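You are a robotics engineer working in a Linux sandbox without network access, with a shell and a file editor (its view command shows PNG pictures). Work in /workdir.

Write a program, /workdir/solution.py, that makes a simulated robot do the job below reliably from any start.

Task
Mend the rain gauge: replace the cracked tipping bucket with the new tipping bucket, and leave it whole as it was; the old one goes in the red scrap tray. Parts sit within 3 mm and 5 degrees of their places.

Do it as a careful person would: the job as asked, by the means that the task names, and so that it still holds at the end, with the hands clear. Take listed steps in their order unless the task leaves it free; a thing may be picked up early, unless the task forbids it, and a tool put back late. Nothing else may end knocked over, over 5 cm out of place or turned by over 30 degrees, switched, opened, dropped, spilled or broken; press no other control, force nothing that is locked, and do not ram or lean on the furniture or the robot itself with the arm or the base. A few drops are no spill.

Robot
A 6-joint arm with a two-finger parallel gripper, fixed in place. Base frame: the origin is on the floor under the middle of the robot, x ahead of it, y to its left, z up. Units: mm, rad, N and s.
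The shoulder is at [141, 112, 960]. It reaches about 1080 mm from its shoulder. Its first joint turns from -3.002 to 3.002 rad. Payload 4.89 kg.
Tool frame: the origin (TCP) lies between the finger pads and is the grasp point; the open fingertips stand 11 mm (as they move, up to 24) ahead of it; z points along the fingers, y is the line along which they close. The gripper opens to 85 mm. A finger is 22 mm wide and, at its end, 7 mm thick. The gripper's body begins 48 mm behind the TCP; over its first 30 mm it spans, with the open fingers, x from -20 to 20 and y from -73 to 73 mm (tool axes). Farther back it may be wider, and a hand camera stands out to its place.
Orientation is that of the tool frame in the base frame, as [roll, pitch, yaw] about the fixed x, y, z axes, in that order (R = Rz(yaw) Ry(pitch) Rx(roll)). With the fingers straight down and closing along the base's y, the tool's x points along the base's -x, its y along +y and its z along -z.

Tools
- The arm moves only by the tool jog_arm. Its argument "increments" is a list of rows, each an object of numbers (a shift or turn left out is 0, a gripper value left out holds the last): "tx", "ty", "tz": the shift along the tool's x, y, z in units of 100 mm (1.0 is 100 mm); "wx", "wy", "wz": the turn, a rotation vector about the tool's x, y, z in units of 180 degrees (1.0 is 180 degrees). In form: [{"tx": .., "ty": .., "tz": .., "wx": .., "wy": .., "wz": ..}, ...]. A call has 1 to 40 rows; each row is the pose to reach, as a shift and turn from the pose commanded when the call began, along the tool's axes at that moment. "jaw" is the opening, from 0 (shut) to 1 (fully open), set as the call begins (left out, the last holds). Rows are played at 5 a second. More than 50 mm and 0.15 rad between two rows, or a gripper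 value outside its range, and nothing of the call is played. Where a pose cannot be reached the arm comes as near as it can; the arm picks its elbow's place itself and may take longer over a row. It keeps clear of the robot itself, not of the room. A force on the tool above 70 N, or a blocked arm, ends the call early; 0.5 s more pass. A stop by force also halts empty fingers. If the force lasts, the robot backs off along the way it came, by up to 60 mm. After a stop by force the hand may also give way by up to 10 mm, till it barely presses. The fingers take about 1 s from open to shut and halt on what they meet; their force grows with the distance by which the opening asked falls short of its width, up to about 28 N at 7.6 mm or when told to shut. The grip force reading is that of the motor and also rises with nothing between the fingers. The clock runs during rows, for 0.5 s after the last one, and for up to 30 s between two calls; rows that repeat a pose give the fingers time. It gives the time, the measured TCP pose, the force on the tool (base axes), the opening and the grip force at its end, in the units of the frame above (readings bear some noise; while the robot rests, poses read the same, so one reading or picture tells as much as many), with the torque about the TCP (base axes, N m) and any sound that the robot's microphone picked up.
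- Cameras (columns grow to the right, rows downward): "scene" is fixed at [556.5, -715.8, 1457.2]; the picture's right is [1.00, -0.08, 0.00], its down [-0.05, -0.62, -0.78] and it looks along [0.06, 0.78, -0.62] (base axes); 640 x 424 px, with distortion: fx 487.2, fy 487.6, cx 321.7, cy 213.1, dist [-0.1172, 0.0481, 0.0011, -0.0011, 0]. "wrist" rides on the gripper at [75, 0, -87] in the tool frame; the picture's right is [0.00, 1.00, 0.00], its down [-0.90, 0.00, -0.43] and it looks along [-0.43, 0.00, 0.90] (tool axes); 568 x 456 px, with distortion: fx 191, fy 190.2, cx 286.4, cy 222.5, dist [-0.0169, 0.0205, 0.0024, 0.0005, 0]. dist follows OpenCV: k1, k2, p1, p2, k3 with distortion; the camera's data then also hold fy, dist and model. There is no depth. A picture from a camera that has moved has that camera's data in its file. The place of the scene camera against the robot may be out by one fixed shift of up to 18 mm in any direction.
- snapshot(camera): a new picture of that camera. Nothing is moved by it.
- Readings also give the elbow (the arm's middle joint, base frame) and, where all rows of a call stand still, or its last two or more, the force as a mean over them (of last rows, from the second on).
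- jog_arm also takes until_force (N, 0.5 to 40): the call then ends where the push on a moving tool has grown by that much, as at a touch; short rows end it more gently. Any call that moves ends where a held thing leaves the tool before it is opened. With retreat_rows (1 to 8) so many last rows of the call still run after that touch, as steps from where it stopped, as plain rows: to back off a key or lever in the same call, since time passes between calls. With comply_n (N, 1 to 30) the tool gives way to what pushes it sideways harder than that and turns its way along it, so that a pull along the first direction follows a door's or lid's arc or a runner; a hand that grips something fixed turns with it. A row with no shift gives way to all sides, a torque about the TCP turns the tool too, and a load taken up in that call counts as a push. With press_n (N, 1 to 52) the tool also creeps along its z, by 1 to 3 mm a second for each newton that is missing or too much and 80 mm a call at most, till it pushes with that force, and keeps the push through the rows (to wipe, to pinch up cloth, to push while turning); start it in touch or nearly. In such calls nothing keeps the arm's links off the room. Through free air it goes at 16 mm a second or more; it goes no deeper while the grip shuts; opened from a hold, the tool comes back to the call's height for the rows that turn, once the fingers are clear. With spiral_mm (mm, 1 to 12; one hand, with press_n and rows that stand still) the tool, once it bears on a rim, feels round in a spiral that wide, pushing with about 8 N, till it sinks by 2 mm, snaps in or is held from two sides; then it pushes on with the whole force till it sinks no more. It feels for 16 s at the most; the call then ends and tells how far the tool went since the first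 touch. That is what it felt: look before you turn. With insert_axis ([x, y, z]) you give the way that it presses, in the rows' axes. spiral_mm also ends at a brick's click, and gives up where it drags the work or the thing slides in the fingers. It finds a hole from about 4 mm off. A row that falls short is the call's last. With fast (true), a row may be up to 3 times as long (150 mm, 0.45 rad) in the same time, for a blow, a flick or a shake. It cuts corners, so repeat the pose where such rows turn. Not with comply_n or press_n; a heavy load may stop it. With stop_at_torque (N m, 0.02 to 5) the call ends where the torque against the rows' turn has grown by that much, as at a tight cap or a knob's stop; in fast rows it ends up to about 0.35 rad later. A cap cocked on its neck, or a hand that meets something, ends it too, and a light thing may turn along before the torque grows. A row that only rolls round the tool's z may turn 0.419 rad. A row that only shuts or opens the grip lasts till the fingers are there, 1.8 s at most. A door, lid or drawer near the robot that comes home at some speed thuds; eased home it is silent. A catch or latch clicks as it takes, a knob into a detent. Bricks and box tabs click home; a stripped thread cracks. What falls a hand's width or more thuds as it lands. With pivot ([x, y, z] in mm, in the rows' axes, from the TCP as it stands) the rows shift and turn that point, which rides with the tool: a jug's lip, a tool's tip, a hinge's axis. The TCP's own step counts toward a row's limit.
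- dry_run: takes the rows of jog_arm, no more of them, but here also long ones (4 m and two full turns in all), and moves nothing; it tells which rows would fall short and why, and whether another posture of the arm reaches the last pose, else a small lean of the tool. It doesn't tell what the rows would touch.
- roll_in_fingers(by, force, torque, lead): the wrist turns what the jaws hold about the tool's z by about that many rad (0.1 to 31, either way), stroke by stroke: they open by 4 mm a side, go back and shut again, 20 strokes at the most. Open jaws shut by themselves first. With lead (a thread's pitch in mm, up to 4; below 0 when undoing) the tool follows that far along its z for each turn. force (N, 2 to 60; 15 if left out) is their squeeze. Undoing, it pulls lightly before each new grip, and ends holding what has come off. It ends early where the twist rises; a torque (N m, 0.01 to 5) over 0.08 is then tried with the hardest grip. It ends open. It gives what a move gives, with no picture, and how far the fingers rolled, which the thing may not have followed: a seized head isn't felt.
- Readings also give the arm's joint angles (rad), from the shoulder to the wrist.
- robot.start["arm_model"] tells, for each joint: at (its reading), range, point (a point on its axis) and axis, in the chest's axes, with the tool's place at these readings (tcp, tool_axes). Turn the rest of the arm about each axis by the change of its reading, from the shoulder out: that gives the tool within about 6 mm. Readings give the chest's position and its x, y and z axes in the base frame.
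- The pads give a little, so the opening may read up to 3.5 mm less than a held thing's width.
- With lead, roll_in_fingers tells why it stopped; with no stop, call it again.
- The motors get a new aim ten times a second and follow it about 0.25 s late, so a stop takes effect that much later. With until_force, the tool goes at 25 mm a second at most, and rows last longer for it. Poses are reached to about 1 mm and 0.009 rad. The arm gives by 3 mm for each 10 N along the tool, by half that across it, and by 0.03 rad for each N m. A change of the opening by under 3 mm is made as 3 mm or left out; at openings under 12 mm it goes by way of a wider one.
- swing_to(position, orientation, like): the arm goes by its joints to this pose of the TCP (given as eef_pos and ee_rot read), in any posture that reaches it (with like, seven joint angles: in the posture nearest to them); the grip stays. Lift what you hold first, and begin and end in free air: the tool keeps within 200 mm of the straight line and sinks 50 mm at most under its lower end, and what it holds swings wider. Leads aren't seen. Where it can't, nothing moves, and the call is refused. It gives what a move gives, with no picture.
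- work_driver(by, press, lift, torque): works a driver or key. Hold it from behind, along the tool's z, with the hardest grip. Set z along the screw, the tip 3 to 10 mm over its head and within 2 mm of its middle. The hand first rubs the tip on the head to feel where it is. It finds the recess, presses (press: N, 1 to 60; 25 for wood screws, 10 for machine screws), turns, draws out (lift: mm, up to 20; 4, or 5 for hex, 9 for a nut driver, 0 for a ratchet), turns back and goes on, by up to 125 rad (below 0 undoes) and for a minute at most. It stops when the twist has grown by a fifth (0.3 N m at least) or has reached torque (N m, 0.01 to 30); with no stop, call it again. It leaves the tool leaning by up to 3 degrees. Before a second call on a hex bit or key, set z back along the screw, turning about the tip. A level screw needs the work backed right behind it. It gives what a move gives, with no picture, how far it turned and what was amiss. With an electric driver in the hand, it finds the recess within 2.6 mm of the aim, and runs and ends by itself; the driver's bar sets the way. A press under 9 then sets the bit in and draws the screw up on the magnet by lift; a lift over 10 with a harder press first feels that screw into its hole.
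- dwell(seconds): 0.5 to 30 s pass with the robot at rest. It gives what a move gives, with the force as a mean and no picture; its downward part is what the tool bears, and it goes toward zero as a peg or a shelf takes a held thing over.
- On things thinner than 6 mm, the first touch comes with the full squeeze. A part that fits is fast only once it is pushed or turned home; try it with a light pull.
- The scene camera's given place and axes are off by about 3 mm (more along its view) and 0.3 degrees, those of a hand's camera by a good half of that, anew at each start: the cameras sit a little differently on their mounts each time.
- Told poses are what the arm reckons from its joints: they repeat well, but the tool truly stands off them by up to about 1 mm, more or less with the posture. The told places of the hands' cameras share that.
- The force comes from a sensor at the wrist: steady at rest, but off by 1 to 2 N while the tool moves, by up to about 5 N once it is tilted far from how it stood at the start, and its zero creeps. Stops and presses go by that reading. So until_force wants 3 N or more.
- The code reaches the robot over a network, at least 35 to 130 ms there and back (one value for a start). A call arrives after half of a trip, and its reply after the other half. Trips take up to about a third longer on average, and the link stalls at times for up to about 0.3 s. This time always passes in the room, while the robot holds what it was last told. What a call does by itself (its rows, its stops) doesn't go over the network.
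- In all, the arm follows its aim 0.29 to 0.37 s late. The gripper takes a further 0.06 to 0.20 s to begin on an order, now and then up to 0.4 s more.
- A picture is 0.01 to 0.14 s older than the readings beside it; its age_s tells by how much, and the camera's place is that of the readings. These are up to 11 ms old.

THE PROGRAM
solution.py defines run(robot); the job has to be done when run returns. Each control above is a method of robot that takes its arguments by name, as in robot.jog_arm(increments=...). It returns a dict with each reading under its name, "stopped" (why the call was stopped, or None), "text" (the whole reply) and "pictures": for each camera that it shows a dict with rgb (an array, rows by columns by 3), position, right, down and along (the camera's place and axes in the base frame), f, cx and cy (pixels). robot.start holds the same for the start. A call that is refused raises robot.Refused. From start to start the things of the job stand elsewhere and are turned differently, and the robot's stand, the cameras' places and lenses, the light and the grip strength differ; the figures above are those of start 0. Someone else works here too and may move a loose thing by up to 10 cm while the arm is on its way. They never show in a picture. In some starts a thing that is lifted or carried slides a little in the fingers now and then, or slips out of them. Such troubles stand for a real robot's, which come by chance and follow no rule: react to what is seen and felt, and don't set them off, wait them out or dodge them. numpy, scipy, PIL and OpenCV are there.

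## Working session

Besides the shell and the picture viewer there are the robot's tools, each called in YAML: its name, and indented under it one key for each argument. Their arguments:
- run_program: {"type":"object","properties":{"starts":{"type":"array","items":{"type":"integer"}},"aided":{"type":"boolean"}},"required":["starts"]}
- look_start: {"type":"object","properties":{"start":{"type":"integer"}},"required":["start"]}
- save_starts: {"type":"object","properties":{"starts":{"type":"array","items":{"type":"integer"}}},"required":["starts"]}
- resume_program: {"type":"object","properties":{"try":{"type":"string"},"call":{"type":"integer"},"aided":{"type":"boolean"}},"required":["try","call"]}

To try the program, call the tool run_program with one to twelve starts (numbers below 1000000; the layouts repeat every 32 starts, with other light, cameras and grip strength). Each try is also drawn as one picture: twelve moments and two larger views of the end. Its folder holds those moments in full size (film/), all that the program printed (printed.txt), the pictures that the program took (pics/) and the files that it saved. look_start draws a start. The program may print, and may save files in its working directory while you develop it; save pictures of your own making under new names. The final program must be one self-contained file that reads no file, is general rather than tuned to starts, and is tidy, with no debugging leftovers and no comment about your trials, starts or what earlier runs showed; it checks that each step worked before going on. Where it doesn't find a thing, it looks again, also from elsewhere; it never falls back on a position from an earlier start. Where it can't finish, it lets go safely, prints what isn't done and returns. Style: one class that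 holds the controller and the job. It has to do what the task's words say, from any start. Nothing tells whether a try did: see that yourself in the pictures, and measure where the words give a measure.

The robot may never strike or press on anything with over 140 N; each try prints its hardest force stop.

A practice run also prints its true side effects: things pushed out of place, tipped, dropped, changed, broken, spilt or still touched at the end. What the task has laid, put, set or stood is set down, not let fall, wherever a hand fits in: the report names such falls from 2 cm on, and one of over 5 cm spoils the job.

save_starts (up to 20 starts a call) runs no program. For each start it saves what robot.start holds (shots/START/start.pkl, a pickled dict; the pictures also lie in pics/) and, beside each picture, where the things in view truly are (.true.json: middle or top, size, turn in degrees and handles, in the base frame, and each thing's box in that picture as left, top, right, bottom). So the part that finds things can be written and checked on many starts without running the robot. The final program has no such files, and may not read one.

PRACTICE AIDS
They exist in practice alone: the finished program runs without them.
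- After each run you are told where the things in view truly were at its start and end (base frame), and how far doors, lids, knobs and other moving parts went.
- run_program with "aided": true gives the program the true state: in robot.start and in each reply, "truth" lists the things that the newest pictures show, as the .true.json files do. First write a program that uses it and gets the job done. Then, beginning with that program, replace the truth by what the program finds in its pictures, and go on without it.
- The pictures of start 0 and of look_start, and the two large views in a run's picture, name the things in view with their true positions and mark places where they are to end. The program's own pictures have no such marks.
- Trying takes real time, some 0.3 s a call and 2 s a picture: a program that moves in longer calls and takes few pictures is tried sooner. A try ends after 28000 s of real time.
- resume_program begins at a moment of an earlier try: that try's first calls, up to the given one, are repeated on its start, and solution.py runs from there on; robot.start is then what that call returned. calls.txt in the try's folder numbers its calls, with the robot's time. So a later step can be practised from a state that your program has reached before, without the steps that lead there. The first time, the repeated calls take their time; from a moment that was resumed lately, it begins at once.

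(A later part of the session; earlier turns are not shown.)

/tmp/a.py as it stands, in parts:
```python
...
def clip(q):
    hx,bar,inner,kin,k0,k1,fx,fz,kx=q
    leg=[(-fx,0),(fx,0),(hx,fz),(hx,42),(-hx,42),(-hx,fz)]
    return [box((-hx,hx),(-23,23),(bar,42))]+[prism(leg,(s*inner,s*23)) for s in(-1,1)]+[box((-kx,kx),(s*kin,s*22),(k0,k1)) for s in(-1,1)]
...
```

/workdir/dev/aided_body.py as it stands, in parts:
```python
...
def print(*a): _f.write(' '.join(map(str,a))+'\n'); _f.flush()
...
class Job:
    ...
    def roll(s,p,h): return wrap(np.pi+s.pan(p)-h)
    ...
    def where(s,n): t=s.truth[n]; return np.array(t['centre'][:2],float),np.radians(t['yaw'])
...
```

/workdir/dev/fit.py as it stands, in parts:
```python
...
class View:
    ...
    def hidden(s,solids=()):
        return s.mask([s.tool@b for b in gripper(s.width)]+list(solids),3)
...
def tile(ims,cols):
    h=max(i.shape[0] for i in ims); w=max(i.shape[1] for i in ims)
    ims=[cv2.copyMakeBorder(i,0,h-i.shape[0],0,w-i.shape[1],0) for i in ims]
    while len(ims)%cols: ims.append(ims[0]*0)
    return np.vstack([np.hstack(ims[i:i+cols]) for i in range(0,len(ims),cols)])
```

```bash
cd /workdir
cat > dev/vision.py <<'E'
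"""Mend the rain gauge.

The funnel cover and the pivot clip are pulled off and stood on the board, the cracked bucket is
set down in the scrap tray, the new bucket is laid in the notches, and clip and cover are pressed
home again. Things are found by fitting the outlines of their shapes to the wrist camera's
pictures. Poses are 4x4 matrices in the base frame; lengths are in mm and angles in rad.
"""
from itertools import product
from types import SimpleNamespace

import cv2
import numpy as np
from numpy.linalg import inv, norm
from scipy.ndimage import gaussian_filter1d, map_coordinates
from scipy.spatial.transform import Rotation


# ---------------------------------------------------------------- poses and solids

def frame(shift=(0, 0, 0), turn=(0, 0, 0)):
    pose = np.eye(4)
    pose[:3, :3] = cv2.Rodrigues(np.array(turn, float))[0]
    pose[:3, 3] = shift
    return pose


def level(xy, z, yaw):
    return frame((xy[0], xy[1], z), (0, 0, yaw))


def raised(pose, by):
    return frame((0, 0, by)) @ pose


def apply(pose, points):
    return np.asarray(points) @ pose[:3, :3].T + pose[:3, 3]


def turn_of(pose):
    return Rotation.from_matrix(pose[:3, :3]).as_rotvec()


def yaw_of(pose):
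    return np.arctan2(pose[1, 0], pose[0, 0])


def wrap(angle):
    return (angle + np.pi) % (2 * np.pi) - np.pi


def apart(a, b):
    """Distance and angle between two poses."""
    return norm(a[:3, 3] - b[:3, 3]), norm(turn_of(inv(a) @ b))


def box(xs, ys, zs):
    return np.array(list(product(xs, ys, zs)), float)


def prism(profile, ys):
    return np.array([(x, y, z) for x, z in profile for y in ys], float)


def hand_solids(width):
    """The gripper in the tool frame, as far as the wrist camera sees it."""
    half = width / 2
    tip = np.sqrt(57.2 ** 2 - (half - 5) ** 2) - 32.2
    solids = [box((-40, 24), (-75, 75), (-46, -70))]
    for side in (-1, 1):
        links = [box((-11.5, 11.5), (half, half + 7.5), (tip, tip - 38)),
                 box((-8, 8), (half + 6, half + 16), (tip - 12, tip - 38)),
                 box((-14, 14), (half + 6, half + 34), (tip - 30, tip - 58)),
                 np.r_[box((-20, 20), (half + 1, half + 15), (tip - 37, tip - 48)),
                       box((-20, 20), (6, 20), (-58, -66))]]
        solids += [link * (1, side, 1) for link in links]
    return solids


# ---------------------------------------------------------------- the bench and the kit

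BOARD_Z = 738.0
BOARD_SIZE = np.array([820.0, 360.0])

# Shapes are unions of convex solids, with the origin under the middle of the thing. The cover is
# known by its dark mouth and the base by its drain slits.
MOUTH = [box((-59.8, 59.8), (-24.8, 24.8), (80,))]
SLITS = [box((x - 1, x + 1), (-13, 13), (22,)) for x in (-51, -47, -43, -39, 39, 43, 47, 51)]
LEG = [(-6.6, 0), (6.6, 0), (8, 3), (8, 42), (-8, 42), (-8, 3)]
BRIDGE = ([box((-8, 8), (-23, 23), (35.8, 42))]
          + [prism(LEG, (19.3 * side, 23 * side)) for side in (-1, 1)]
          + [box((-8, 8), (14 * side, 22 * side), (16.6, 19.5)) for side in (-1, 1)])
WALL = [(-36, 0), (36, 0), (36, 3.5), (3, 23), (-3, 23), (-36, 3.5)]
BUCKET = ([box((-36, 36), (-12, 12), (0, 1)), box((-0.75, 0.75), (-12, 12), (0, 23))]
          + [prism(WALL, (10.5 * side, 12 * side)) for side in (-1, 1)])
PAN = [box((-65, 65), (-45, 45), (0, 30))]

BASE, COVER, CLIP = 'gauge base', 'funnel cover', 'pivot clip'
OLD, NEW, TRAY = 'cracked bucket', 'new bucket', 'scrap tray'

# home: height of the part's foot over the board when it sits in the gauge; grip: height of the
# TCP over that foot; opening: how far the fingers stand apart around it.
THINGS = {
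    BASE: SimpleNamespace(shape=SLITS, colour='dark', size=(170, 90, 38)),
    TRAY: SimpleNamespace(shape=PAN, colour='red', size=(130, 90, 30)),
    COVER: SimpleNamespace(shape=MOUTH, colour='dark', size=(124, 54, 80), home=16, grip=58, opening=85),
    CLIP: SimpleNamespace(shape=BRIDGE, colour='blue', size=(16, 46, 42), home=22, grip=32, opening=68),
    OLD: SimpleNamespace(shape=BUCKET, colour='yellow', size=(72, 24, 23), home=30, grip=35.5, opening=44),
    NEW: SimpleNamespace(shape=BUCKET, colour='dark', size=(72, 24, 23), home=30, grip=35.5, opening=44),
}


# ---------------------------------------------------------------- pictures

def make_view(picture, mount=np.eye(4)):
    """A picture with its camera; mount corrects the camera's told pose."""
    told = frame(picture['position'])
    told[:3, :3] = np.array([picture['right'], picture['down'], picture['along']]).T
    rgb = picture['rgb'].astype(np.float32)
    return SimpleNamespace(
        rgb=rgb, told=told, camera=told @ mount, hidden=np.zeros(rgb.shape[:2], bool),
        focus=np.array([picture['f'], picture.get('fy', picture['f'])]),
        centre=np.array([picture['cx'], picture['cy']]) - 0.5, dist=picture.get('dist', [0] * 5))


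def project(view, points, camera=None):
    camera = view.camera if camera is None else camera
    local = (points - camera[:3, 3]) @ camera[:3, :3]
    x, y = (np.clip(local[..., k] / np.maximum(local[..., 2], 1), -2.5, 2.5) for k in (0, 1))
    k1, k2, p1, p2, k3 = view.dist
    r = x * x + y * y
    gain = 1 + r * (k1 + r * (k2 + r * k3))
    bent = np.stack([x * gain + 2 * p1 * x * y + p2 * (r + 2 * x * x),
                     y * gain + 2 * p2 * x * y + p1 * (r + 2 * y * y)], -1)
    return bent * view.focus + view.centre


def ground(view, pixels, z):
    """Where the rays through these pixels meet the level plane at height z."""
    flat = (np.asarray(pixels) - view.centre) / view.focus
    rays = np.concatenate([flat, np.ones_like(flat[..., :1])], -1) @ view.camera[:3, :3].T
    return view.camera[:3, 3] + rays * (z - view.camera[2, 3]) / np.minimum(rays[..., 2:], -1e-3)


def paint(view, solids, pose, grow=0):
    """The pixels that these solids cover."""
    mask = np.zeros(view.hidden.shape, np.uint8)
    for solid in solids:
        hull = cv2.convexHull(np.float32(project(view, apply(pose, solid))))
        cv2.fillConvexPoly(mask, np.int32(np.round(hull * 8)), 1, shift=3)
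    return cv2.dilate(mask, np.ones((2 * grow + 1,) * 2, np.uint8)) > 0


def tint(rgb, colour):
    """How strongly each pixel shows this colour."""
    r, g, b = np.moveaxis(rgb, -1, 0)
    if colour == 'dark':
        return -(r + g + b) / 3
    more, less = {'red': (r, g), 'blue': (b, r), 'yellow': (g, b)}[colour]
    return 255 * (more - less) / (more + less + 30)


def grid(half, step, yaw=0.0):
    """The points of a square raster, in axes that are turned by yaw."""
    ticks = np.arange(-(half // step), half // step + 1) * step
    return np.stack(np.meshgrid(ticks, ticks), -1) @ frame(turn=(0, 0, yaw))[:2, :2]


def from_above(view, xy, z):
    """The logarithm of the colours seen at these points of a level plane, and which are seen."""
    u, v = np.float32(np.moveaxis(project(view, np.dstack([xy, np.full(xy.shape[:2], z)])), -1, 0))
    seen = cv2.remap(np.float32(~view.hidden), u, v, cv2.INTER_LINEAR) > 0.99
    return np.log(cv2.remap(view.rgb, u, v, cv2.INTER_LINEAR) + 10), seen


def scan(view, name, z, around, half, yaws):
    """Search a level plane for the dark openings of the cover or the base: pose and score."""
    shape, step, band = THINGS[name].shape, *((2.0, 3.0) if name == COVER else (1.0, 2.0))
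    xy = grid(half + 70, step) + around
    colours, seen = from_above(view, xy, z + shape[0][0, 2])
    light = np.where(seen, colours.mean(2), np.median(colours)).astype(np.float32)
    best = (None, -np.inf)
    for yaw in yaws:
        local = grid(70, step, yaw)
        depth = np.max([np.min(np.ptp(hole[:, :2], axis=0) / 2 - abs(local - hole[:, :2].mean(0)), -1)
                        for hole in shape], 0)
        inner = np.clip(depth / step + 0.5, 0, 1)
        outer = np.clip((depth + band) / step + 0.5, 0, 1) - inner
        x, y = local[..., 0], local[..., 1]
        ends = abs(x) - abs(y) > 35 if name == COVER else np.ones_like(x, bool)
        sectors = [m for m in (ends & (x > 0), ends & (x < 0), ~ends & (y > 0), ~ends & (y < 0)) if m.any()]
        lip = inner * (depth < 2.5 * band)
        contrasts = [cv2.filter2D(light, -1, outer * m / (outer * m).sum() - lip * m / (lip * m).sum() / 2
                                  - inner / inner.sum() / 2) for m in sectors]
        score = (np.min(contrasts, 0) + np.mean(contrasts, 0)) / 2 * seen
        peak = np.unravel_index(score.argmax(), score.shape)
        if score[peak] > best[1]:
            best = (level(xy[peak], z, yaw), score[peak])
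    return best


def find_board(views, gauge):
    """The pose of the grey board under the gauge, from its contrast with the wooden bench."""
    step = 4.0
    xy = grid(800, step)
    ring = abs(norm(xy, axis=2) - 145) < 45
    inside = outside = np.zeros(ring.shape, np.float32)
    for view in views:
        colours, seen = from_above(view, xy + gauge, BOARD_Z)
        light, warmth = colours.mean(2), colours[..., 0] - colours[..., 2]
        counts, lights, warmths = np.histogram2d(light[seen & ring], warmth[seen & ring], (40, 60),
                                                 ((3.5, 5.6), (-0.6, 0.9)))
        i, j = np.unravel_index(cv2.GaussianBlur(counts, (0, 0), 1.5).argmax(), counts.shape)
        light, warmth = light - lights[i:i + 2].mean(), warmth - warmths[j:j + 2].mean()
        grey = np.float32(seen & (abs(light) < 0.3) & (abs(warmth) < 0.12))
        wood = np.float32(seen & (warmth > 0.25) & (light > -0.3))
        inside = inside + grey - 2 * wood - np.float32(seen & (light < -0.6)) / 2
        outside = outside + wood - grey
    middle = len(xy) // 2
    holds_gauge = (abs(xy) < BOARD_SIZE / 2 - 30).all(2)
    best = (None, -np.inf)
    for degrees in range(180):
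        spin = cv2.getRotationMatrix2D((middle, middle), degrees, 1)
        score = 0
        for evidence, margin in ((inside - outside, 0), (outside, 40)):
            window = tuple(int(side / step) | 1 for side in BOARD_SIZE + margin)
            score = score + cv2.boxFilter(cv2.warpAffine(evidence, spin, ring.shape), -1, window,
                                          normalize=False, borderType=cv2.BORDER_CONSTANT)
        peak = np.unravel_index(np.where(holds_gauge, score, -np.inf).argmax(), score.shape)
        if score[peak] > best[1]:
            best = (level(gauge, BOARD_Z, np.radians(degrees)) @ frame((*xy[peak], 0)), score[peak])
    return best[0]


def outline(view, solids, pose):
    """Visible points on a shape's outline (in its own frame) and their normals in the picture."""
    hulls, points, normals, owners = [], [np.zeros((0, 3))], [np.zeros((0, 2))], []
    for owner, solid in enumerate(solids):
        pixels = project(view, apply(pose, solid))
        starts = cv2.convexHull(np.float32(pixels), returnPoints=False)[:, 0]
        ends = np.roll(starts, -1)
        sides = pixels[ends] - pixels[starts]
        lengths = np.maximum(norm(sides, axis=1), 1e-6)
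        outward = sides[:, ::-1] * (1, -1) / lengths[:, None]
        outward *= np.sign(((pixels[starts] - pixels.mean(0)) * outward).sum())
        hulls.append((outward, (outward * pixels[starts]).sum(1)))
        for start, end, length, normal in zip(starts, ends, lengths, outward):
            if length >= 4:
                along = np.linspace(1.5 / length, 1 - 1.5 / length, int(min(length, 400) / 2))[:, None]
                points.append(solid[start] + along * (solid[end] - solid[start]))
                normals.append(np.tile(normal, (len(along), 1)))
                owners += [owner] * len(along)
    points, normals = np.concatenate(points), np.concatenate(normals)
    pixels = project(view, apply(pose, points))
    keep = ((pixels > 4) & (pixels < np.array(view.hidden.shape[::-1]) - 5)).all(1)
    keep[keep] = ~view.hidden[tuple(np.int32(pixels[keep, ::-1] + 0.5).T)]
    for (owner, (outward, limits)), step in product(enumerate(hulls), (0.5, 1.5)):
        keep &= (np.array(owners) == owner) | (((pixels + step * normals) @ outward.T - limits).max(1) > 0)
    return points[keep], normals[keep]


def find_edges(image, pixels, normals, reach):
    """Along each normal, how far off the image falls most steeply, and how steeply."""
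    offsets = np.arange(-reach - 2, reach + 2.01, 0.25)
    profiles = 0
    for aside in (-0.8, 0, 0.8):
        line = (pixels + aside * normals[:, ::-1] * (-1, 1))[:, None] + offsets[:, None] * normals[:, None]
        profiles = profiles + map_coordinates(image, [line[..., 1], line[..., 0]], order=1, mode='nearest') / 3
    falls = -4 * gaussian_filter1d(profiles, 2.6, axis=1, order=1, mode='nearest')
    peaks = (falls >= np.roll(falls, 1, 1)) & (falls >= np.roll(falls, -1, 1)) & (abs(offsets) <= reach)
    merit = peaks * falls * np.exp(-0.5 * (offsets / (1.5 * reach)) ** 2)
    rows, best = np.arange(len(pixels)), np.clip(merit.argmax(1), 1, len(offsets) - 2)
    before, at, after = (falls[rows, best + k] for k in (-1, 0, 1))
    fraction = np.clip((before - after) / 2 / np.minimum(before - 2 * at + after, -1e-6), -0.5, 0.5)
    return offsets[best] + fraction / 4, np.where(merit[rows, best] > 0, at, 0)


def fit_shape(views, solids, colour, pose, spread, mount_spread=(0,) * 6, reaches=(6, 4, 3, 2, 1.5, 1.5)):
    """Move a shape until its outline lies on the edges in all views.

    spread and mount_spread are the expected errors (three shifts, three turns) of the pose and
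    of the camera's mount; the last unknown is how much blur swells the outline. The result holds
    the pose, the mount's correction, and the least share of the outline that a view confirms.
    """
    scale = np.maximum(np.r_[spread, mount_spread, 0.3], 1e-6)
    images = [tint(view.rgb, colour) for view in views]
    state = np.zeros(13)

    def unpack(state):
        change = state * scale
        return pose @ frame(change[:3], change[3:6]), frame(change[6:9], change[9:12]), change[12]

    def misses(state):
        placed, mount, swell = unpack(state)
        return [(project(view, apply(placed, points), view.camera @ mount) * normals).sum(1) + swell - edges
                for view, points, normals, edges, _ in marks]

    for reach in reaches:
        placed, mount, _ = unpack(state)
        marks = []
        for view, image in zip(views, images):
            points, normals = outline(view, solids, placed)
            pixels = project(view, apply(placed, points), view.camera @ mount)
            offsets, falls = find_edges(image, pixels, normals, reach)
            marks.append((view, points, normals, (pixels * normals).sum(1) + offsets, np.clip(falls / 4 - 1, 0, 1)))
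        trust = np.concatenate([mark[4] for mark in marks])
        miss = np.concatenate(misses(state))
        slopes = np.stack([(np.concatenate(misses(state + nudge)) - miss) * 1e4 for nudge in np.eye(13) / 1e4], 1)
        miss -= slopes @ state
        for _ in range(6):
            weights = trust / 2 / (1 + (3 * (miss + slopes @ state) / reach) ** 2) ** 2
            state = -np.linalg.solve(slopes.T @ (slopes * weights[:, None]) + np.eye(13), slopes.T @ (weights * miss))
    support = min(((abs(miss) < 0.8) & (mark[4] > 0.5)).sum() / max(len(miss), 25)
                  for miss, mark in zip(misses(state), marks))
    placed, mount, _ = unpack(state)
    return SimpleNamespace(pose=placed, mount=mount, support=support)


def find_patches(view, colour, board):
    """Masks of the patches of this colour on the board, whose grey serves as the white balance."""
    pixels = np.stack(np.meshgrid(*map(np.arange, view.hidden.shape[::-1])), -1)
    beyond = (abs(apply(inv(board), ground(view, pixels, BOARD_Z))[..., :2]) - BOARD_SIZE / 2).max(2)
    bare = (beyond < -20) & ~view.hidden
    if not bare.any():
        return []
    rgb = cv2.GaussianBlur(view.rgb, (0, 0), 0.7) * 128 / np.median(view.rgb[bare], axis=0)
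    if colour == 'dark':
        mask = rgb.max(2) < 72
    else:
        mask = tint(rgb, colour) > {'red': 60, 'blue': 40, 'yellow': 35}[colour]
        if colour == 'yellow':
            mask &= tint(rgb, 'red') < 40
    mask &= ~view.hidden & (beyond < (40 if colour in ('red', 'blue') else 0))
    mask = cv2.morphologyEx(np.uint8(mask), cv2.MORPH_CLOSE, np.ones((3, 3), np.uint8))
    contours = cv2.findContours(mask, cv2.RETR_EXTERNAL, cv2.CHAIN_APPROX_NONE)[0]
    return [cv2.drawContours(np.zeros_like(mask), [contour], 0, 1, -1) > 0
            for contour in contours if cv2.contourArea(contour) > 60]


def match_patch(view, patch, solids, rest):
    """The pose in which a shape that rests like this covers a patch best, and the overlap."""
    def middle(mask):
        moments = cv2.moments(np.uint8(mask))
        return ground(view, np.array([moments['m10'], moments['m01']]) / moments['m00'], height)[:2]

    height = apply(rest, np.concatenate(solids))[:, 2].mean()
    target = middle(patch)
    best = (None, 0)
    for yaw in np.radians(np.arange(0, 180, 10)):
        xy = target
        for _ in range(3):
            pose = level(xy, 0, yaw) @ rest
            whole = paint(view, solids, pose)
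            shown = whole & ~view.hidden
            if not 0.3 < shown.sum() / patch.sum() < 4:
                break
            xy = xy + target - middle(shown)
        overlap = (shown & patch).sum() / max((shown | patch).sum(), 0.7 * whole.sum())
        if overlap > best[1]:
            best = (pose, overlap)
    return best
E
cat > dev/off.py <<'E'
import sys,json,glob,pickle,time
sys.path.insert(0,'/workdir/dev')
from vision import *
np.set_printoptions(precision=2,suppress=True,linewidth=200)
TN={BASE:'rain gauge base',COVER:'funnel cover',CLIP:'pivot clip',OLD:'cracked tipping bucket',NEW:'new tipping bucket',TRAY:'red scrap tray'}
def load(d):
    log=json.load(open(d+'/log.json')); fs=sorted(glob.glob(d+'/pics/*.png'))[2:]
    assert len(fs)==len(log),(d,len(fs),len(log))
    for e,f in zip(log,fs):
        e['file']=f; e['T']={t['name']:t for t in e['truth'] or []}
        e['tool']=frame(e['pos'],Rotation.from_euler('xyz',e['rot']).as_rotvec())
    return log
def pic(f):
    p=json.load(open(f[:-4]+'.json')); p['rgb']=cv2.imread(f)[:,:,::-1].copy(); return p
def view(e,mount=np.eye(4)):
    v=make_view(pic(e['file']),mount)
    if e['cam']=='wrist': v.hidden=paint(v,hand_solids(e['width']),e['tool'],3)
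    return v
def tagged(log,tag,k=0):
    m=[e for e in log if e['tag']==tag]; return m[k] if len(m)>k else None
def true(e,n):
    t=e['T'][TN.get(n,n)]; return level(t['centre'],t['foot_top_z'][0],np.radians(t['yaw']))
def err(p,t): 
    d=inv(t)@p; return np.r_[d[:3,3],np.degrees(wrap(2*yaw_of(d))/2)]
def calib(log):
    es=[tagged(log,t) for t in('side cover','high funnel cover','at funnel cover')]
    T=true(es[0],COVER)
    return fit_shape([view(e) for e in es],MOUTH,'dark',level(T[:2,3],754,yaw_of(es[2]['tool'])),[3,3,0,0,0,.03],[2,2,2,.002,.002,.002])
def board_of(log):
    for e in log:
        if 'grey kit board' in e['T']: return raised(true(e,'grey kit board'),8)
RUNS=['runs/008_start28']+sorted(glob.glob('runs/009_*'))
E
cat > /tmp/t1.py <<'E'
from off import *
for s in range(32):
    st=pickle.load(open(f'shots/{s}/start.pkl','rb')); v=make_view(st['pictures']['scene'])
    T={x['name']:x for c in('scene','wrist') for x in json.load(open(f'shots/{s}/pics/000_{c}.true.json'))['things']}
    t=time.time(); p,sc=scan(v,COVER,754,np.array([300.,0]),1000,np.radians(np.arange(0,180,4))); t1=time.time()
    g=T['funnel cover']; b=find_board([v],p[:2,3])
    print(s,f"{sc:.2f}",p[:2,3]-g['centre'][:2],round((np.degrees(yaw_of(p))-g['yaw']+90)%180-90),'board',np.round(b[:2,3]-(p[:2,3]-g['centre'][:2])),round(np.degrees(yaw_of(b))),T.get('grey kit board',{}).get('centre'),f'{t1-t:.1f} {time.time()-t1:.1f}',flush=True)
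E
PYTHONPATH=dev python3 /tmp/t1.py
```

```text
Traceback (most recent call last):
  File "/tmp/t1.py", line 1, in <module>
    from off import *
  File "/workdir/dev/off.py", line 3, in <module>
    from vision import *
  File "/workdir/dev/vision.py", line 11, in <module>
    import cv2
ModuleNotFoundError: No module named 'cv2'
```

```bash
cd /workdir; echo $PYTHONPATH; PYTHONPATH=$PYTHONPATH:dev python3 /tmp/t1.py
```

```text
0 0.83 [ -5. -10.] 1 board [615.  16.] 135 [617.0, 16.0, 734.0] 12.2 0.5
1 0.71 [14.  8.] -2 board [ 664. -456.] 0 [658.0, -451.0, 734.0] 12.2 0.6
2 0.78 [-5. -5.] 1 board [405. 721.] 90 None 13.6 0.6
3 0.76 [-2. 10.] -1 board [398. 874.] 90 None 10.8 0.6
4 0.84 [10. -2.] 2 board [ 652. -506.] 0 None 11.7 0.5
5 0.90 [-16.  -1.] 2 board [397. 729.] 91 None 12.1 0.6
6 0.93 [-9.  8.] 0 board [ 873. -448.] 0 None 9.4 0.4
7 0.83 [-13.  -8.] -1 board [399. 818.] 90 None 9.5 0.4
8 0.92 [ 0. 10.] -1 board [ 708. -500.] 0 None 9.5 0.5
9 0.91 [-10.   0.] 1 board [400. 676.] 90 [398.0, 675.0, 734.0] 10.7 0.6
10 0.93 [11.  2.] 0 board [ 875. -494.] 0 None 11.6 0.4
11 0.84 [ 8. -3.] 1 board [ 812. -443.] 0 None 10.3 0.4
12 0.78 [-9.  8.] -1 board [ 675. -546.] 0 None 9.5 0.4
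13 0.86 [ 9. -7.] 2 board [ 723. -453.] 0 None 9.7 0.5
14 0.89 [2. 6.] 0 board [402. 780.] 90 None 9.3 0.3
15 0.84 [-7. -9.] 2 board [ 763. -495.] 0 None 9.8 0.4
16 0.76 [-5.  3.] -2 board [396. 822.] 91 None 12.1 0.5
17 0.76 [-3. -5.] 0 board [387. 717.] 90 None 9.1 0.4
18 0.93 [-12.  -3.] -1 board [398. 827.] 90 None 11.4 0.5
19 0.89 [ 0. -9.] -1 board [394. 727.] 90 None 11.9 0.5
20 0.69 [-8. 11.] 2 board [ 802. -453.] 0 None 9.8 0.4
21 0.84 [ 6. 17.] 0 board [397. 778.] 91 None 9.9 0.4
22 0.69 [5. 0.] -1 board [401. 672.] 90 None 8.8 0.3
23 0.92 [17. -4.] -1 board [ 729. -450.] 0 None 9.6 0.5
24 0.81 [11. -6.] 0 board [ 679. -496.] 0 None 9.1 0.4
25 0.88 [-11. -10.] -2 board [387. 668.] 90 None 10.4 0.4
26 0.81 [-7. -3.] -1 board [397. 776.] 91 None 9.6 0.4
27 0.84 [-8. -6.] -1 board [398. 728.] 90 [398.0, 725.0, 734.0] 9.2 0.5
28 0.77 [-13.  -1.] 2 board [397. 747.] 90 None 10.1 0.5
29 0.72 [-2.  7.] 1 board [ 822. -549.] 0 None 9.6 0.4
30 0.82 [ 9. -2.] -1 board [ 729. -446.] 0 None 8.8 0.4
31 0.79 [-2. -7.] 1 board [ 726. -501.] 0 None 9.4 0.4
```

```bash
cd /workdir; cat > /tmp/t2.py <<'E'
from off import *
for r in RUNS:
    log=load(r); b=board_of(log)
    m=calib(log).mount if tagged(log,'at funnel cover') else np.eye(4)
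    print('==',r,m[:3,3],turn_of(m)*1000)
    for name,tags in ((TRAY,[('survey',0),('tray',0),('left cracked tipping bucket',0)]),(NEW,[('survey',0),('high new tipping bucket',0),('at new tipping bucket',0),('left new tipping bucket',0)]),
        (CLIP,[('high pivot clip',0),('high pivot clip',1),('at pivot clip',1),('left pivot clip',1)]),(OLD,[('high cracked tipping bucket',0),('left cracked tipping bucket',0)])):
        for tg in tags:
            e=tagged(log,*tg)
            if e is None or TN[name] not in e['T']: continue
            v=view(e,m if tg[0]!='survey' else np.eye(4)); T=true(e,name); th=THINGS[name]; t=time.time()
            res=[match_patch(v,p,th.shape,frame((0,0,T[2,3]))) for p in find_patches(v,th.colour,b)]
            res=sorted(res,key=lambda x:-x[1])
            if not res or res[0][0] is None: print(name,tg,'NONE'); continue
            f=fit_shape([v],th.shape,th.colour,res[0][0],[5,5,0,0,0,.15])
            print(f'{name:15s}{tg[0][:12]:13s}',np.round([x[1] for x in res],2),err(res[0][0],T)[[0,1,3]],err(f.pose,T)[[0,1,3]],f'sup {f.support:.2f} t={time.time()-t:.1f}')
E
PYTHONPATH=$PYTHONPATH:dev python3 /tmp/t2.py
```

```text
== runs/008_start28 [0.47 0.07 0.66] [-0.29  0.06  0.02]
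scrap tray     survey        [0.91] [ 1.56 -1.33  0.  ] [ 3.07  0.73 -0.15] sup 0.50 t=0.3
scrap tray     tray          [0.6] [-13.24   0.1    0.  ] [-13.18  -0.19  -0.23] sup 0.54 t=0.2
scrap tray     left cracked  [0.95] [-0.07 -0.01  0.  ] [ 1.16 -0.18 -0.48] sup 0.68 t=0.2
new bucket     survey        [0.87 0.24] [-1.17 -0.18 -4.  ] [-1.18  0.99 -0.05] sup 0.96 t=0.3
new bucket     high new tip  [0.88 0.84 0.34 0.31 0.11 0.05] [ 0.11 -0.06 -4.  ] [-0.78  0.09 -0.11] sup 1.00 t=0.6
new bucket     at new tippi  [0.76 0.18 0.12] [0.35 2.9  6.  ] [-1.01  0.45  0.26] sup 0.68 t=0.4
new bucket     left new tip  [0.89 0.06] [-1.33  0.11  0.  ] [-0.66  0.11  0.32] sup 0.87 t=0.3
pivot clip     high pivot c  [0.82] [-0.52 -0.04  0.  ] [0.5  0.61 0.25] sup 0.77 t=0.3
pivot clip     high pivot c  [0.92 0.16] [ 1.25 -0.16  0.  ] [ 0.96 -0.03  0.38] sup 0.99 t=0.2
pivot clip     at pivot cli  [0.92] [ 1.73 -0.07  0.  ] [ 1.92 -0.65  0.39] sup 0.71 t=0.2
pivot clip     left pivot c  [0.84] [-0.06 -0.09  0.  ] [-0.18  0.16 -0.5 ] sup 0.78 t=0.2
cracked bucket high cracked  [0.87] [0.71 0.35 0.  ] [0.17 0.16 0.22] sup 0.80 t=0.1
cracked bucket left cracked  [0.94] [-0.53 -0.43  0.  ] [-0.32 -1.63 -0.38] sup 0.71 t=0.1
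== runs/009_start1 [ 0.7   1.35 -2.21] [-0.71  0.7   0.24]
scrap tray     survey        [0.87] [1.93 0.38 0.  ] [-1.84 -3.65  0.19] sup 0.45 t=0.1
new bucket     survey        [0.8  0.23] [-0.39  2.29 -2.  ] [-0.25  2.06 -0.41] sup 0.94 t=0.2
== runs/009_start12 [ 1.24 -0.08 -0.94] [-0.32  0.03 -0.13]
scrap tray     survey        [0.92] [-0.57 -1.82  2.  ] [ 0.76 -2.76  0.35] sup 0.52 t=0.1
scrap tray     tray          [0.59] [-14.48   0.16   2.  ] [-14.46  -0.26   0.33] sup 0.55 t=0.1
scrap tray     left cracked  [0.95] [ 0.17 -0.04  2.  ] [ 0.58 -0.28  0.37] sup 0.72 t=0.2
new bucket     survey        [0.85 0.23] [0.93 1.97 2.  ] [ 1.55  0.36 -0.28] sup 0.98 t=0.2
new bucket     high new tip  [0.89 0.14 0.11] [-0.4   0.67  2.  ] [ 0.58 -0.13 -0.35] sup 0.93 t=0.2
new bucket     at new tippi  [0.73 0.03] [-1.87 -0.62  2.  ] [ 0.28 -0.24 -0.03] sup 0.69 t=0.2
new bucket     left new tip  [0.89 0.1  0.06 0.02] [ 0.28  0.15 -1.  ] [-0.03  0.1  -0.1 ] sup 0.82 t=0.2
pivot clip     high pivot c  [0.84] [-0.43 -0.28 -1.  ] [ 0.91  0.56 -0.58] sup 0.74 t=0.1
pivot clip     high pivot c  [0.89] [-0.4  -0.14 -1.  ] [-0.37 -0.2  -0.38] sup 0.99 t=0.1
pivot clip     at pivot cli  [0.93] [ 0.11  0.06 -1.  ] [ 0.45 -0.56 -0.  ] sup 0.71 t=0.1
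pivot clip     left pivot c  [0.82] [-0.19  0.21 -1.  ] [ 0.99 -0.32 -0.14] sup 0.48 t=0.1
cracked bucket high cracked  [0.81] [ 0.58 -0.48 -1.  ] [ 0.14 -0.63 -0.32] sup 0.79 t=0.1
cracked bucket left cracked  [0.91] [0.58 0.07 2.  ] [0.67 1.6  0.68] sup 0.67 t=0.1
== runs/009_start17 [-0.42  0.41  0.92] [-0.98  0.18  0.16]
scrap tray     survey        [0.9] [ 0.7   2.03 -1.  ] [1.45 0.02 0.67] sup 0.76 t=0.1
scrap tray     tray          [0.6] [-14.66  -0.63  -1.  ] [-14.62  -0.25  -0.28] sup 0.55 t=0.1
scrap tray     left cracked  [0.96] [-0.59 -0.63 -1.  ] [-0.02 -0.45 -0.29] sup 0.73 t=0.1
new bucket     survey        [0.82 0.23 0.21 0.13] [ 0.79  0.45 -4.  ] [ 0.36  0.49 -0.39] sup 1.00 t=0.2
new bucket     high new tip  [0.94 0.87 0.3  0.05] [-149.53  -68.98  -84.  ] [-148.09  -66.43  -83.55] sup 0.78 t=0.3
new bucket     at new tippi  [0.89 0.03] [-0.46 -0.23 -4.  ] [ 0.34 -0.21  0.1 ] sup 0.78 t=0.2
new bucket     left new tip  [0.9  0.27 0.17 0.06 0.06] [0.06 0.13 4.  ] [-0.09 -0.64  0.22] sup 0.93 t=0.3
pivot clip     high pivot c  [0.85] [-1.05 -0.19  4.  ] [0.11 0.18 0.06] sup 0.95 t=0.2
pivot clip     high pivot c  [0.89] [-0.91 -0.3   0.  ] [-0.31 -0.18  0.33] sup 0.99 t=0.2
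pivot clip     at pivot cli  [0.97] [ 0.01 -0.24  0.  ] [-0.44 -0.06  0.33] sup 0.93 t=0.2
pivot clip     left pivot c  [0.85] [-0.81 -0.13  4.  ] [-0.11  0.17 -0.2 ] sup 0.73 t=0.2
cracked bucket high cracked  [0.81] [ 0.35 -0.45  4.  ] [0.05 0.   0.02] sup 0.79 t=0.2
cracked bucket left cracked  [0.92] [ 0.41  0.85 -1.  ] [-0.47 -0.83  0.08] sup 0.74 t=0.1
== runs/009_start18 [ 0.41  0.48 -1.67] [-0.39  1.05  0.48]
scrap tray     survey        [0.9] [1.08 3.29 2.  ] [1.99 0.81 0.54] sup 0.77 t=0.2
scrap tray     tray          [0.61] [14.57  0.13  2.  ] [14.57  0.25  0.06] sup 0.50 t=0.2
scrap tray     left cracked  [0.97] [-0.06  0.16  2.  ] [-0.7   0.4   0.12] sup 0.74 t=0.2
new bucket     survey        [0.87 0.39 0.28 0.21 0.08] [-0.06  1.25  4.  ] [ 0.1   1.26 -0.11] sup 1.00 t=0.5
new bucket     high new tip  [0.89 0.21 0.08] [-0.62  0.14  4.  ] [-0.64 -0.69  0.11] sup 0.91 t=0.4
new bucket     at new tippi  [0.8  0.51] [0.52 1.27 4.  ] [-0.87 -1.27 -0.39] sup 0.77 t=0.3
new bucket     left new tip  [0.92 0.24 0.21 0.13 0.02] [-0.06 -0.43  3.  ] [-0.35 -0.98 -0.14] sup 0.93 t=0.4
pivot clip     high pivot c  [0.91] [-0.19  1.14  3.  ] [0.39 1.12 0.28] sup 0.96 t=0.2
pivot clip     high pivot c  [0.92] [-0.24  0.62  0.  ] [0.04 0.38 0.12] sup 0.94 t=0.2
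pivot clip     at pivot cli  [0.94] [-0.9   0.85  0.  ] [-1.26  1.4  -0.07] sup 0.66 t=0.3
pivot clip     left pivot c  [0.9] [-0.65  1.24  3.  ] [0.09 1.13 0.13] sup 0.71 t=0.2
cracked bucket high cracked  [0.86] [ 0.17 -0.38  3.  ] [ 0.16 -0.08  0.46] sup 0.70 t=0.2
cracked bucket left cracked  [0.92 0.02] [-0.44  0.49  2.  ] [ 0.63 -0.58 -0.25] sup 0.84 t=0.2
== runs/009_start2 [ 1.15 -0.16 -0.5 ] [0.55 0.77 0.31]
scrap tray     survey        [0.89] [0.88 1.54 0.  ] [-1.66 -0.17  2.49] sup 0.37 t=0.2
scrap tray     tray          [0.6] [13.4 -0.5  0. ] [13.38 -0.25  0.26] sup 0.54 t=0.2
scrap tray     left cracked  [0.95] [-1.18 -0.13  0.  ] [-1.86 -0.19  0.11] sup 0.73 t=0.2
new bucket     survey        [0.87 0.25] [-0.05  0.94  3.  ] [ 1.   -0.12 -0.3 ] sup 0.93 t=0.2
new bucket     high new tip  [0.91 0.1  0.05 0.04] [-0.96 -0.79  3.  ] [-0.32  0.12 -0.21] sup 0.97 t=0.3
new bucket     at new tippi  [0.71 0.18 0.13 0.1  0.03 0.03] [-1.25 -3.54  3.  ] [-0.29 -0.05 -0.31] sup 0.78 t=0.4
new bucket     left new tip  [0.87 0.2  0.17 0.06] [-0.2  -0.82  5.  ] [-0.76 -0.27  0.21] sup 1.00 t=0.3
pivot clip     high pivot c  [0.8] [-0.83  0.47 -5.  ] [ 0.08  0.62 -0.44] sup 0.72 t=0.1
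pivot clip     high pivot c  [0.92] [-0.82  0.14 -1.  ] [-0.32  0.19  0.22] sup 0.99 t=0.1
pivot clip     at pivot cli  [0.94] [ 0.28  0.14 -1.  ] [ 0.7  -0.25  0.41] sup 0.80 t=0.1
pivot clip     left pivot c  [0.82] [-0.7   0.19  5.  ] [-1.01  0.18  4.35] sup 0.68 t=0.1
cracked bucket high cracked  [0.82] [ 0.11 -0.44  5.  ] [-0.3  -0.45  0.27] sup 0.70 t=0.1
cracked bucket left cracked  [0.91] [0.35 0.61 0.  ] [-0.78 -0.57 -0.69] sup 0.63 t=0.1
== runs/009_start29 [-0.97  1.98 -1.44] [-2.28 -0.42 -0.11]
scrap tray     survey        [0.9] [-0.78 -1.37  0.  ] [-3.02 -2.88  3.15] sup 0.30 t=0.1
scrap tray     tray          [0.58] [14.56 -0.4   0.  ] [14.55 -0.52  0.04] sup 0.54 t=0.1
scrap tray     left cracked  [0.95] [ 0.27 -0.72  0.  ] [-0.37 -0.58 -0.01] sup 0.81 t=0.1
new bucket     survey        [0.88 0.24] [ 0.28  1.77 -4.  ] [-0.32  1.55  0.22] sup 1.00 t=0.1
new bucket     high new tip  [0.87 0.46 0.19 0.07 0.03] [-0.67  0.14 -4.  ] [-0.54  0.14  0.28] sup 0.97 t=0.3
new bucket     at new tippi  [0.8  0.19 0.05] [-1.54  1.02 -4.  ] [-0.78  0.07  0.21] sup 0.86 t=0.1
new bucket     left new tip  [0.87 0.2 ] [-0.56  0.96 -3.  ] [-0.38  1.03 -0.11] sup 0.91 t=0.2
pivot clip     high pivot c  [0.81] [-0.63 -0.59 -3.  ] [ 0.43 -0.65 -0.05] sup 0.95 t=0.2
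pivot clip     high pivot c  [0.89] [-0.1   0.38  0.  ] [0.24 0.58 0.45] sup 0.98 t=0.2
pivot clip     at pivot cli  [0.95] [0.75 0.53 0.  ] [0.74 0.4  0.67] sup 0.96 t=0.2
pivot clip     left pivot c  [0.83] [-0.36 -0.86 -3.  ] [-0.25 -0.74  2.21] sup 0.83 t=0.2
cracked bucket high cracked  [0.83] [ 0.79 -0.29 -3.  ] [ 0.69 -0.56 -0.27] sup 0.80 t=0.1
cracked bucket left cracked  [0.84] [ 0.08 -0.79  0.  ] [ 1.41  0.41 -0.17] sup 0.85 t=0.1
== runs/009_start3 [0.98 0.66 1.99] [ 1.    0.16 -0.  ]
scrap tray     survey        [0.91] [ 1.11 -2.06 -4.  ] [ 2.16  0.29 -0.  ] sup 0.64 t=0.2
new bucket     survey        [0.87 0.23] [-0.77  0.7  -4.  ] [-1.58  0.29 -0.04] sup 1.00 t=0.2
== runs/009_start4 [-0.06 -0.37 -3.88] [-1.25 -1.   -0.47]
scrap tray     survey        [0.86] [-0.81  0.14  0.  ] [-4.14 -1.46  2.9 ] sup 0.34 t=0.2
new bucket     survey        [0.46 0.31] [-4.85  0.42 -2.  ] [-1.29 -0.35  0.09] sup 0.94 t=0.3
pivot clip     high pivot c  [0.81] [-0.46 -0.58  2.  ] [ 0.59 -0.06  0.26] sup 0.88 t=0.2
== runs/009_start5 [-2.92 -0.15 -2.16] [-1.45 -0.28  0.11]
scrap tray     survey        [0.89] [-3.98  1.83  0.  ] [-7.32  3.9   0.24] sup 0.48 t=0.2
scrap tray     tray          [0.6] [14.43  1.31  0.  ] [14.4   0.76  0.14] sup 0.54 t=0.2
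scrap tray     left cracked  [0.94] [-0.01  0.77  0.  ] [-0.73  0.76  0.08] sup 0.74 t=0.2
new bucket     survey        [0.57 0.22] [-13.7    1.73   4.  ] [-4.47  1.26 -0.02] sup 0.99 t=0.3
new bucket     high new tip  [0.85 0.19] [-0.68 -0.3   4.  ] [-0.09  1.03  0.44] sup 0.99 t=0.2
new bucket     at new tippi  [0.75 0.3  0.15] [ 0.81 -1.72 -6.  ] [0.06 0.63 0.47] sup 0.87 t=0.3
new bucket     left new tip  [0.88 0.37 0.03] [-1.06  0.31  4.  ] [-0.54  1.23  0.29] sup 0.88 t=0.2
pivot clip     high pivot c  [0.81] [-0.31  0.26 -6.  ] [ 0.68  0.74 -0.27] sup 0.95 t=0.1
pivot clip     high pivot c  [0.9] [-1.11 -0.01 -1.  ] [-0.84 -0.29  0.79] sup 0.98 t=0.2
pivot clip     at pivot cli  [0.91] [-0.2   0.02 -1.  ] [-0.34 -0.29  0.28] sup 0.78 t=0.2
pivot clip     left pivot c  [0.85] [-0.51  1.1   4.  ] [0.23 1.88 0.04] sup 0.54 t=0.2
cracked bucket high cracked  [0.83] [ 1.17 -0.2   4.  ] [ 0.49 -0.09 -0.44] sup 0.79 t=0.2
cracked bucket left cracked  [0.88] [0.64 0.7  0.  ] [ 0.91 -0.26  0.6 ] sup 0.70 t=0.2
== runs/009_start6 [-1.24 -0.77 -1.87] [1.11 0.5  0.35]
scrap tray     survey        [0.89] [-1.12  3.95  0.  ] [-3.89  0.81  0.06] sup 0.46 t=0.1
scrap tray     tray          [0.6] [14.1   0.43  0.  ] [14.08  0.43  0.12] sup 0.54 t=0.1
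scrap tray     left cracked  [0.95] [-0.39  0.42  0.  ] [-0.98  0.4  -0.02] sup 0.73 t=0.2
new bucket     survey        [0.85 0.23] [ 2.61  3.71 -1.  ] [2.96 2.17 0.22] sup 1.00 t=0.2
new bucket     high new tip  [0.91 0.46 0.32 0.29 0.13 0.09] [ 0.13  0.24 -1.  ] [ 0.8  -0.13  0.18] sup 0.98 t=0.4
new bucket     at new tippi  [0.68 0.4  0.37 0.15 0.04 0.03 0.03 0.03 0.02 0.02] [-0.83 -2.38 -1.  ] [0.44 0.05 0.28] sup 0.77 t=0.5
new bucket     left new tip  [0.9  0.19 0.12 0.11 0.07] [-0.29 -0.71 -2.  ] [ 2.71 -0.52 -0.03] sup 0.86 t=0.3
pivot clip     high pivot c  [0.8] [-1.89  0.7  -2.  ] [-0.45  0.09  0.24] sup 0.73 t=0.2
pivot clip     high pivot c  [0.88] [-1.03 -0.49  0.  ] [-0.43 -0.25  0.55] sup 0.96 t=0.2
pivot clip     at pivot cli  [0.9] [-0.18 -0.06  0.  ] [ 0.1  -0.29  0.43] sup 0.80 t=0.2
pivot clip     left pivot c  [0.84] [-1.24  0.53 -2.  ] [-1.5   0.39 -2.98] sup 0.75 t=0.2
cracked bucket high cracked  [0.82] [-0.73  0.84 -2.  ] [-0.71  0.4   0.37] sup 0.73 t=0.2
cracked bucket left cracked  [0.88] [-0.17  0.56  0.  ] [-1.31  1.73 -0.19] sup 0.80 t=0.2
```

```bash
cd /workdir; cat > /tmp/t3.py <<'E'
from off import *
ims=[]
for r,tag in (('runs/009_start17','high new tipping bucket'),('runs/009_start4','survey'),('runs/009_start5','survey'),('runs/008_start28','high new tipping bucket'),('runs/009_start6','at new tipping bucket'),('runs/009_start18','high new tipping bucket')):
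    log=load(r); v=view(tagged(log,tag)); im=np.uint8(v.rgb[:,:,::-1]).copy()
    for p in find_patches(v,'dark',board_of(log)): cv2.drawContours(im,cv2.findContours(np.uint8(p),0,1)[0],-1,(0,255,0),1)
    ims.append(im)
cv2.imwrite('/tmp/m.png',np.vstack([np.hstack(ims[:3]),np.hstack(ims[3:])]))
E
PYTHONPATH=$PYTHONPATH:dev python3 /tmp/t3.py
```

```text
(no output)
```

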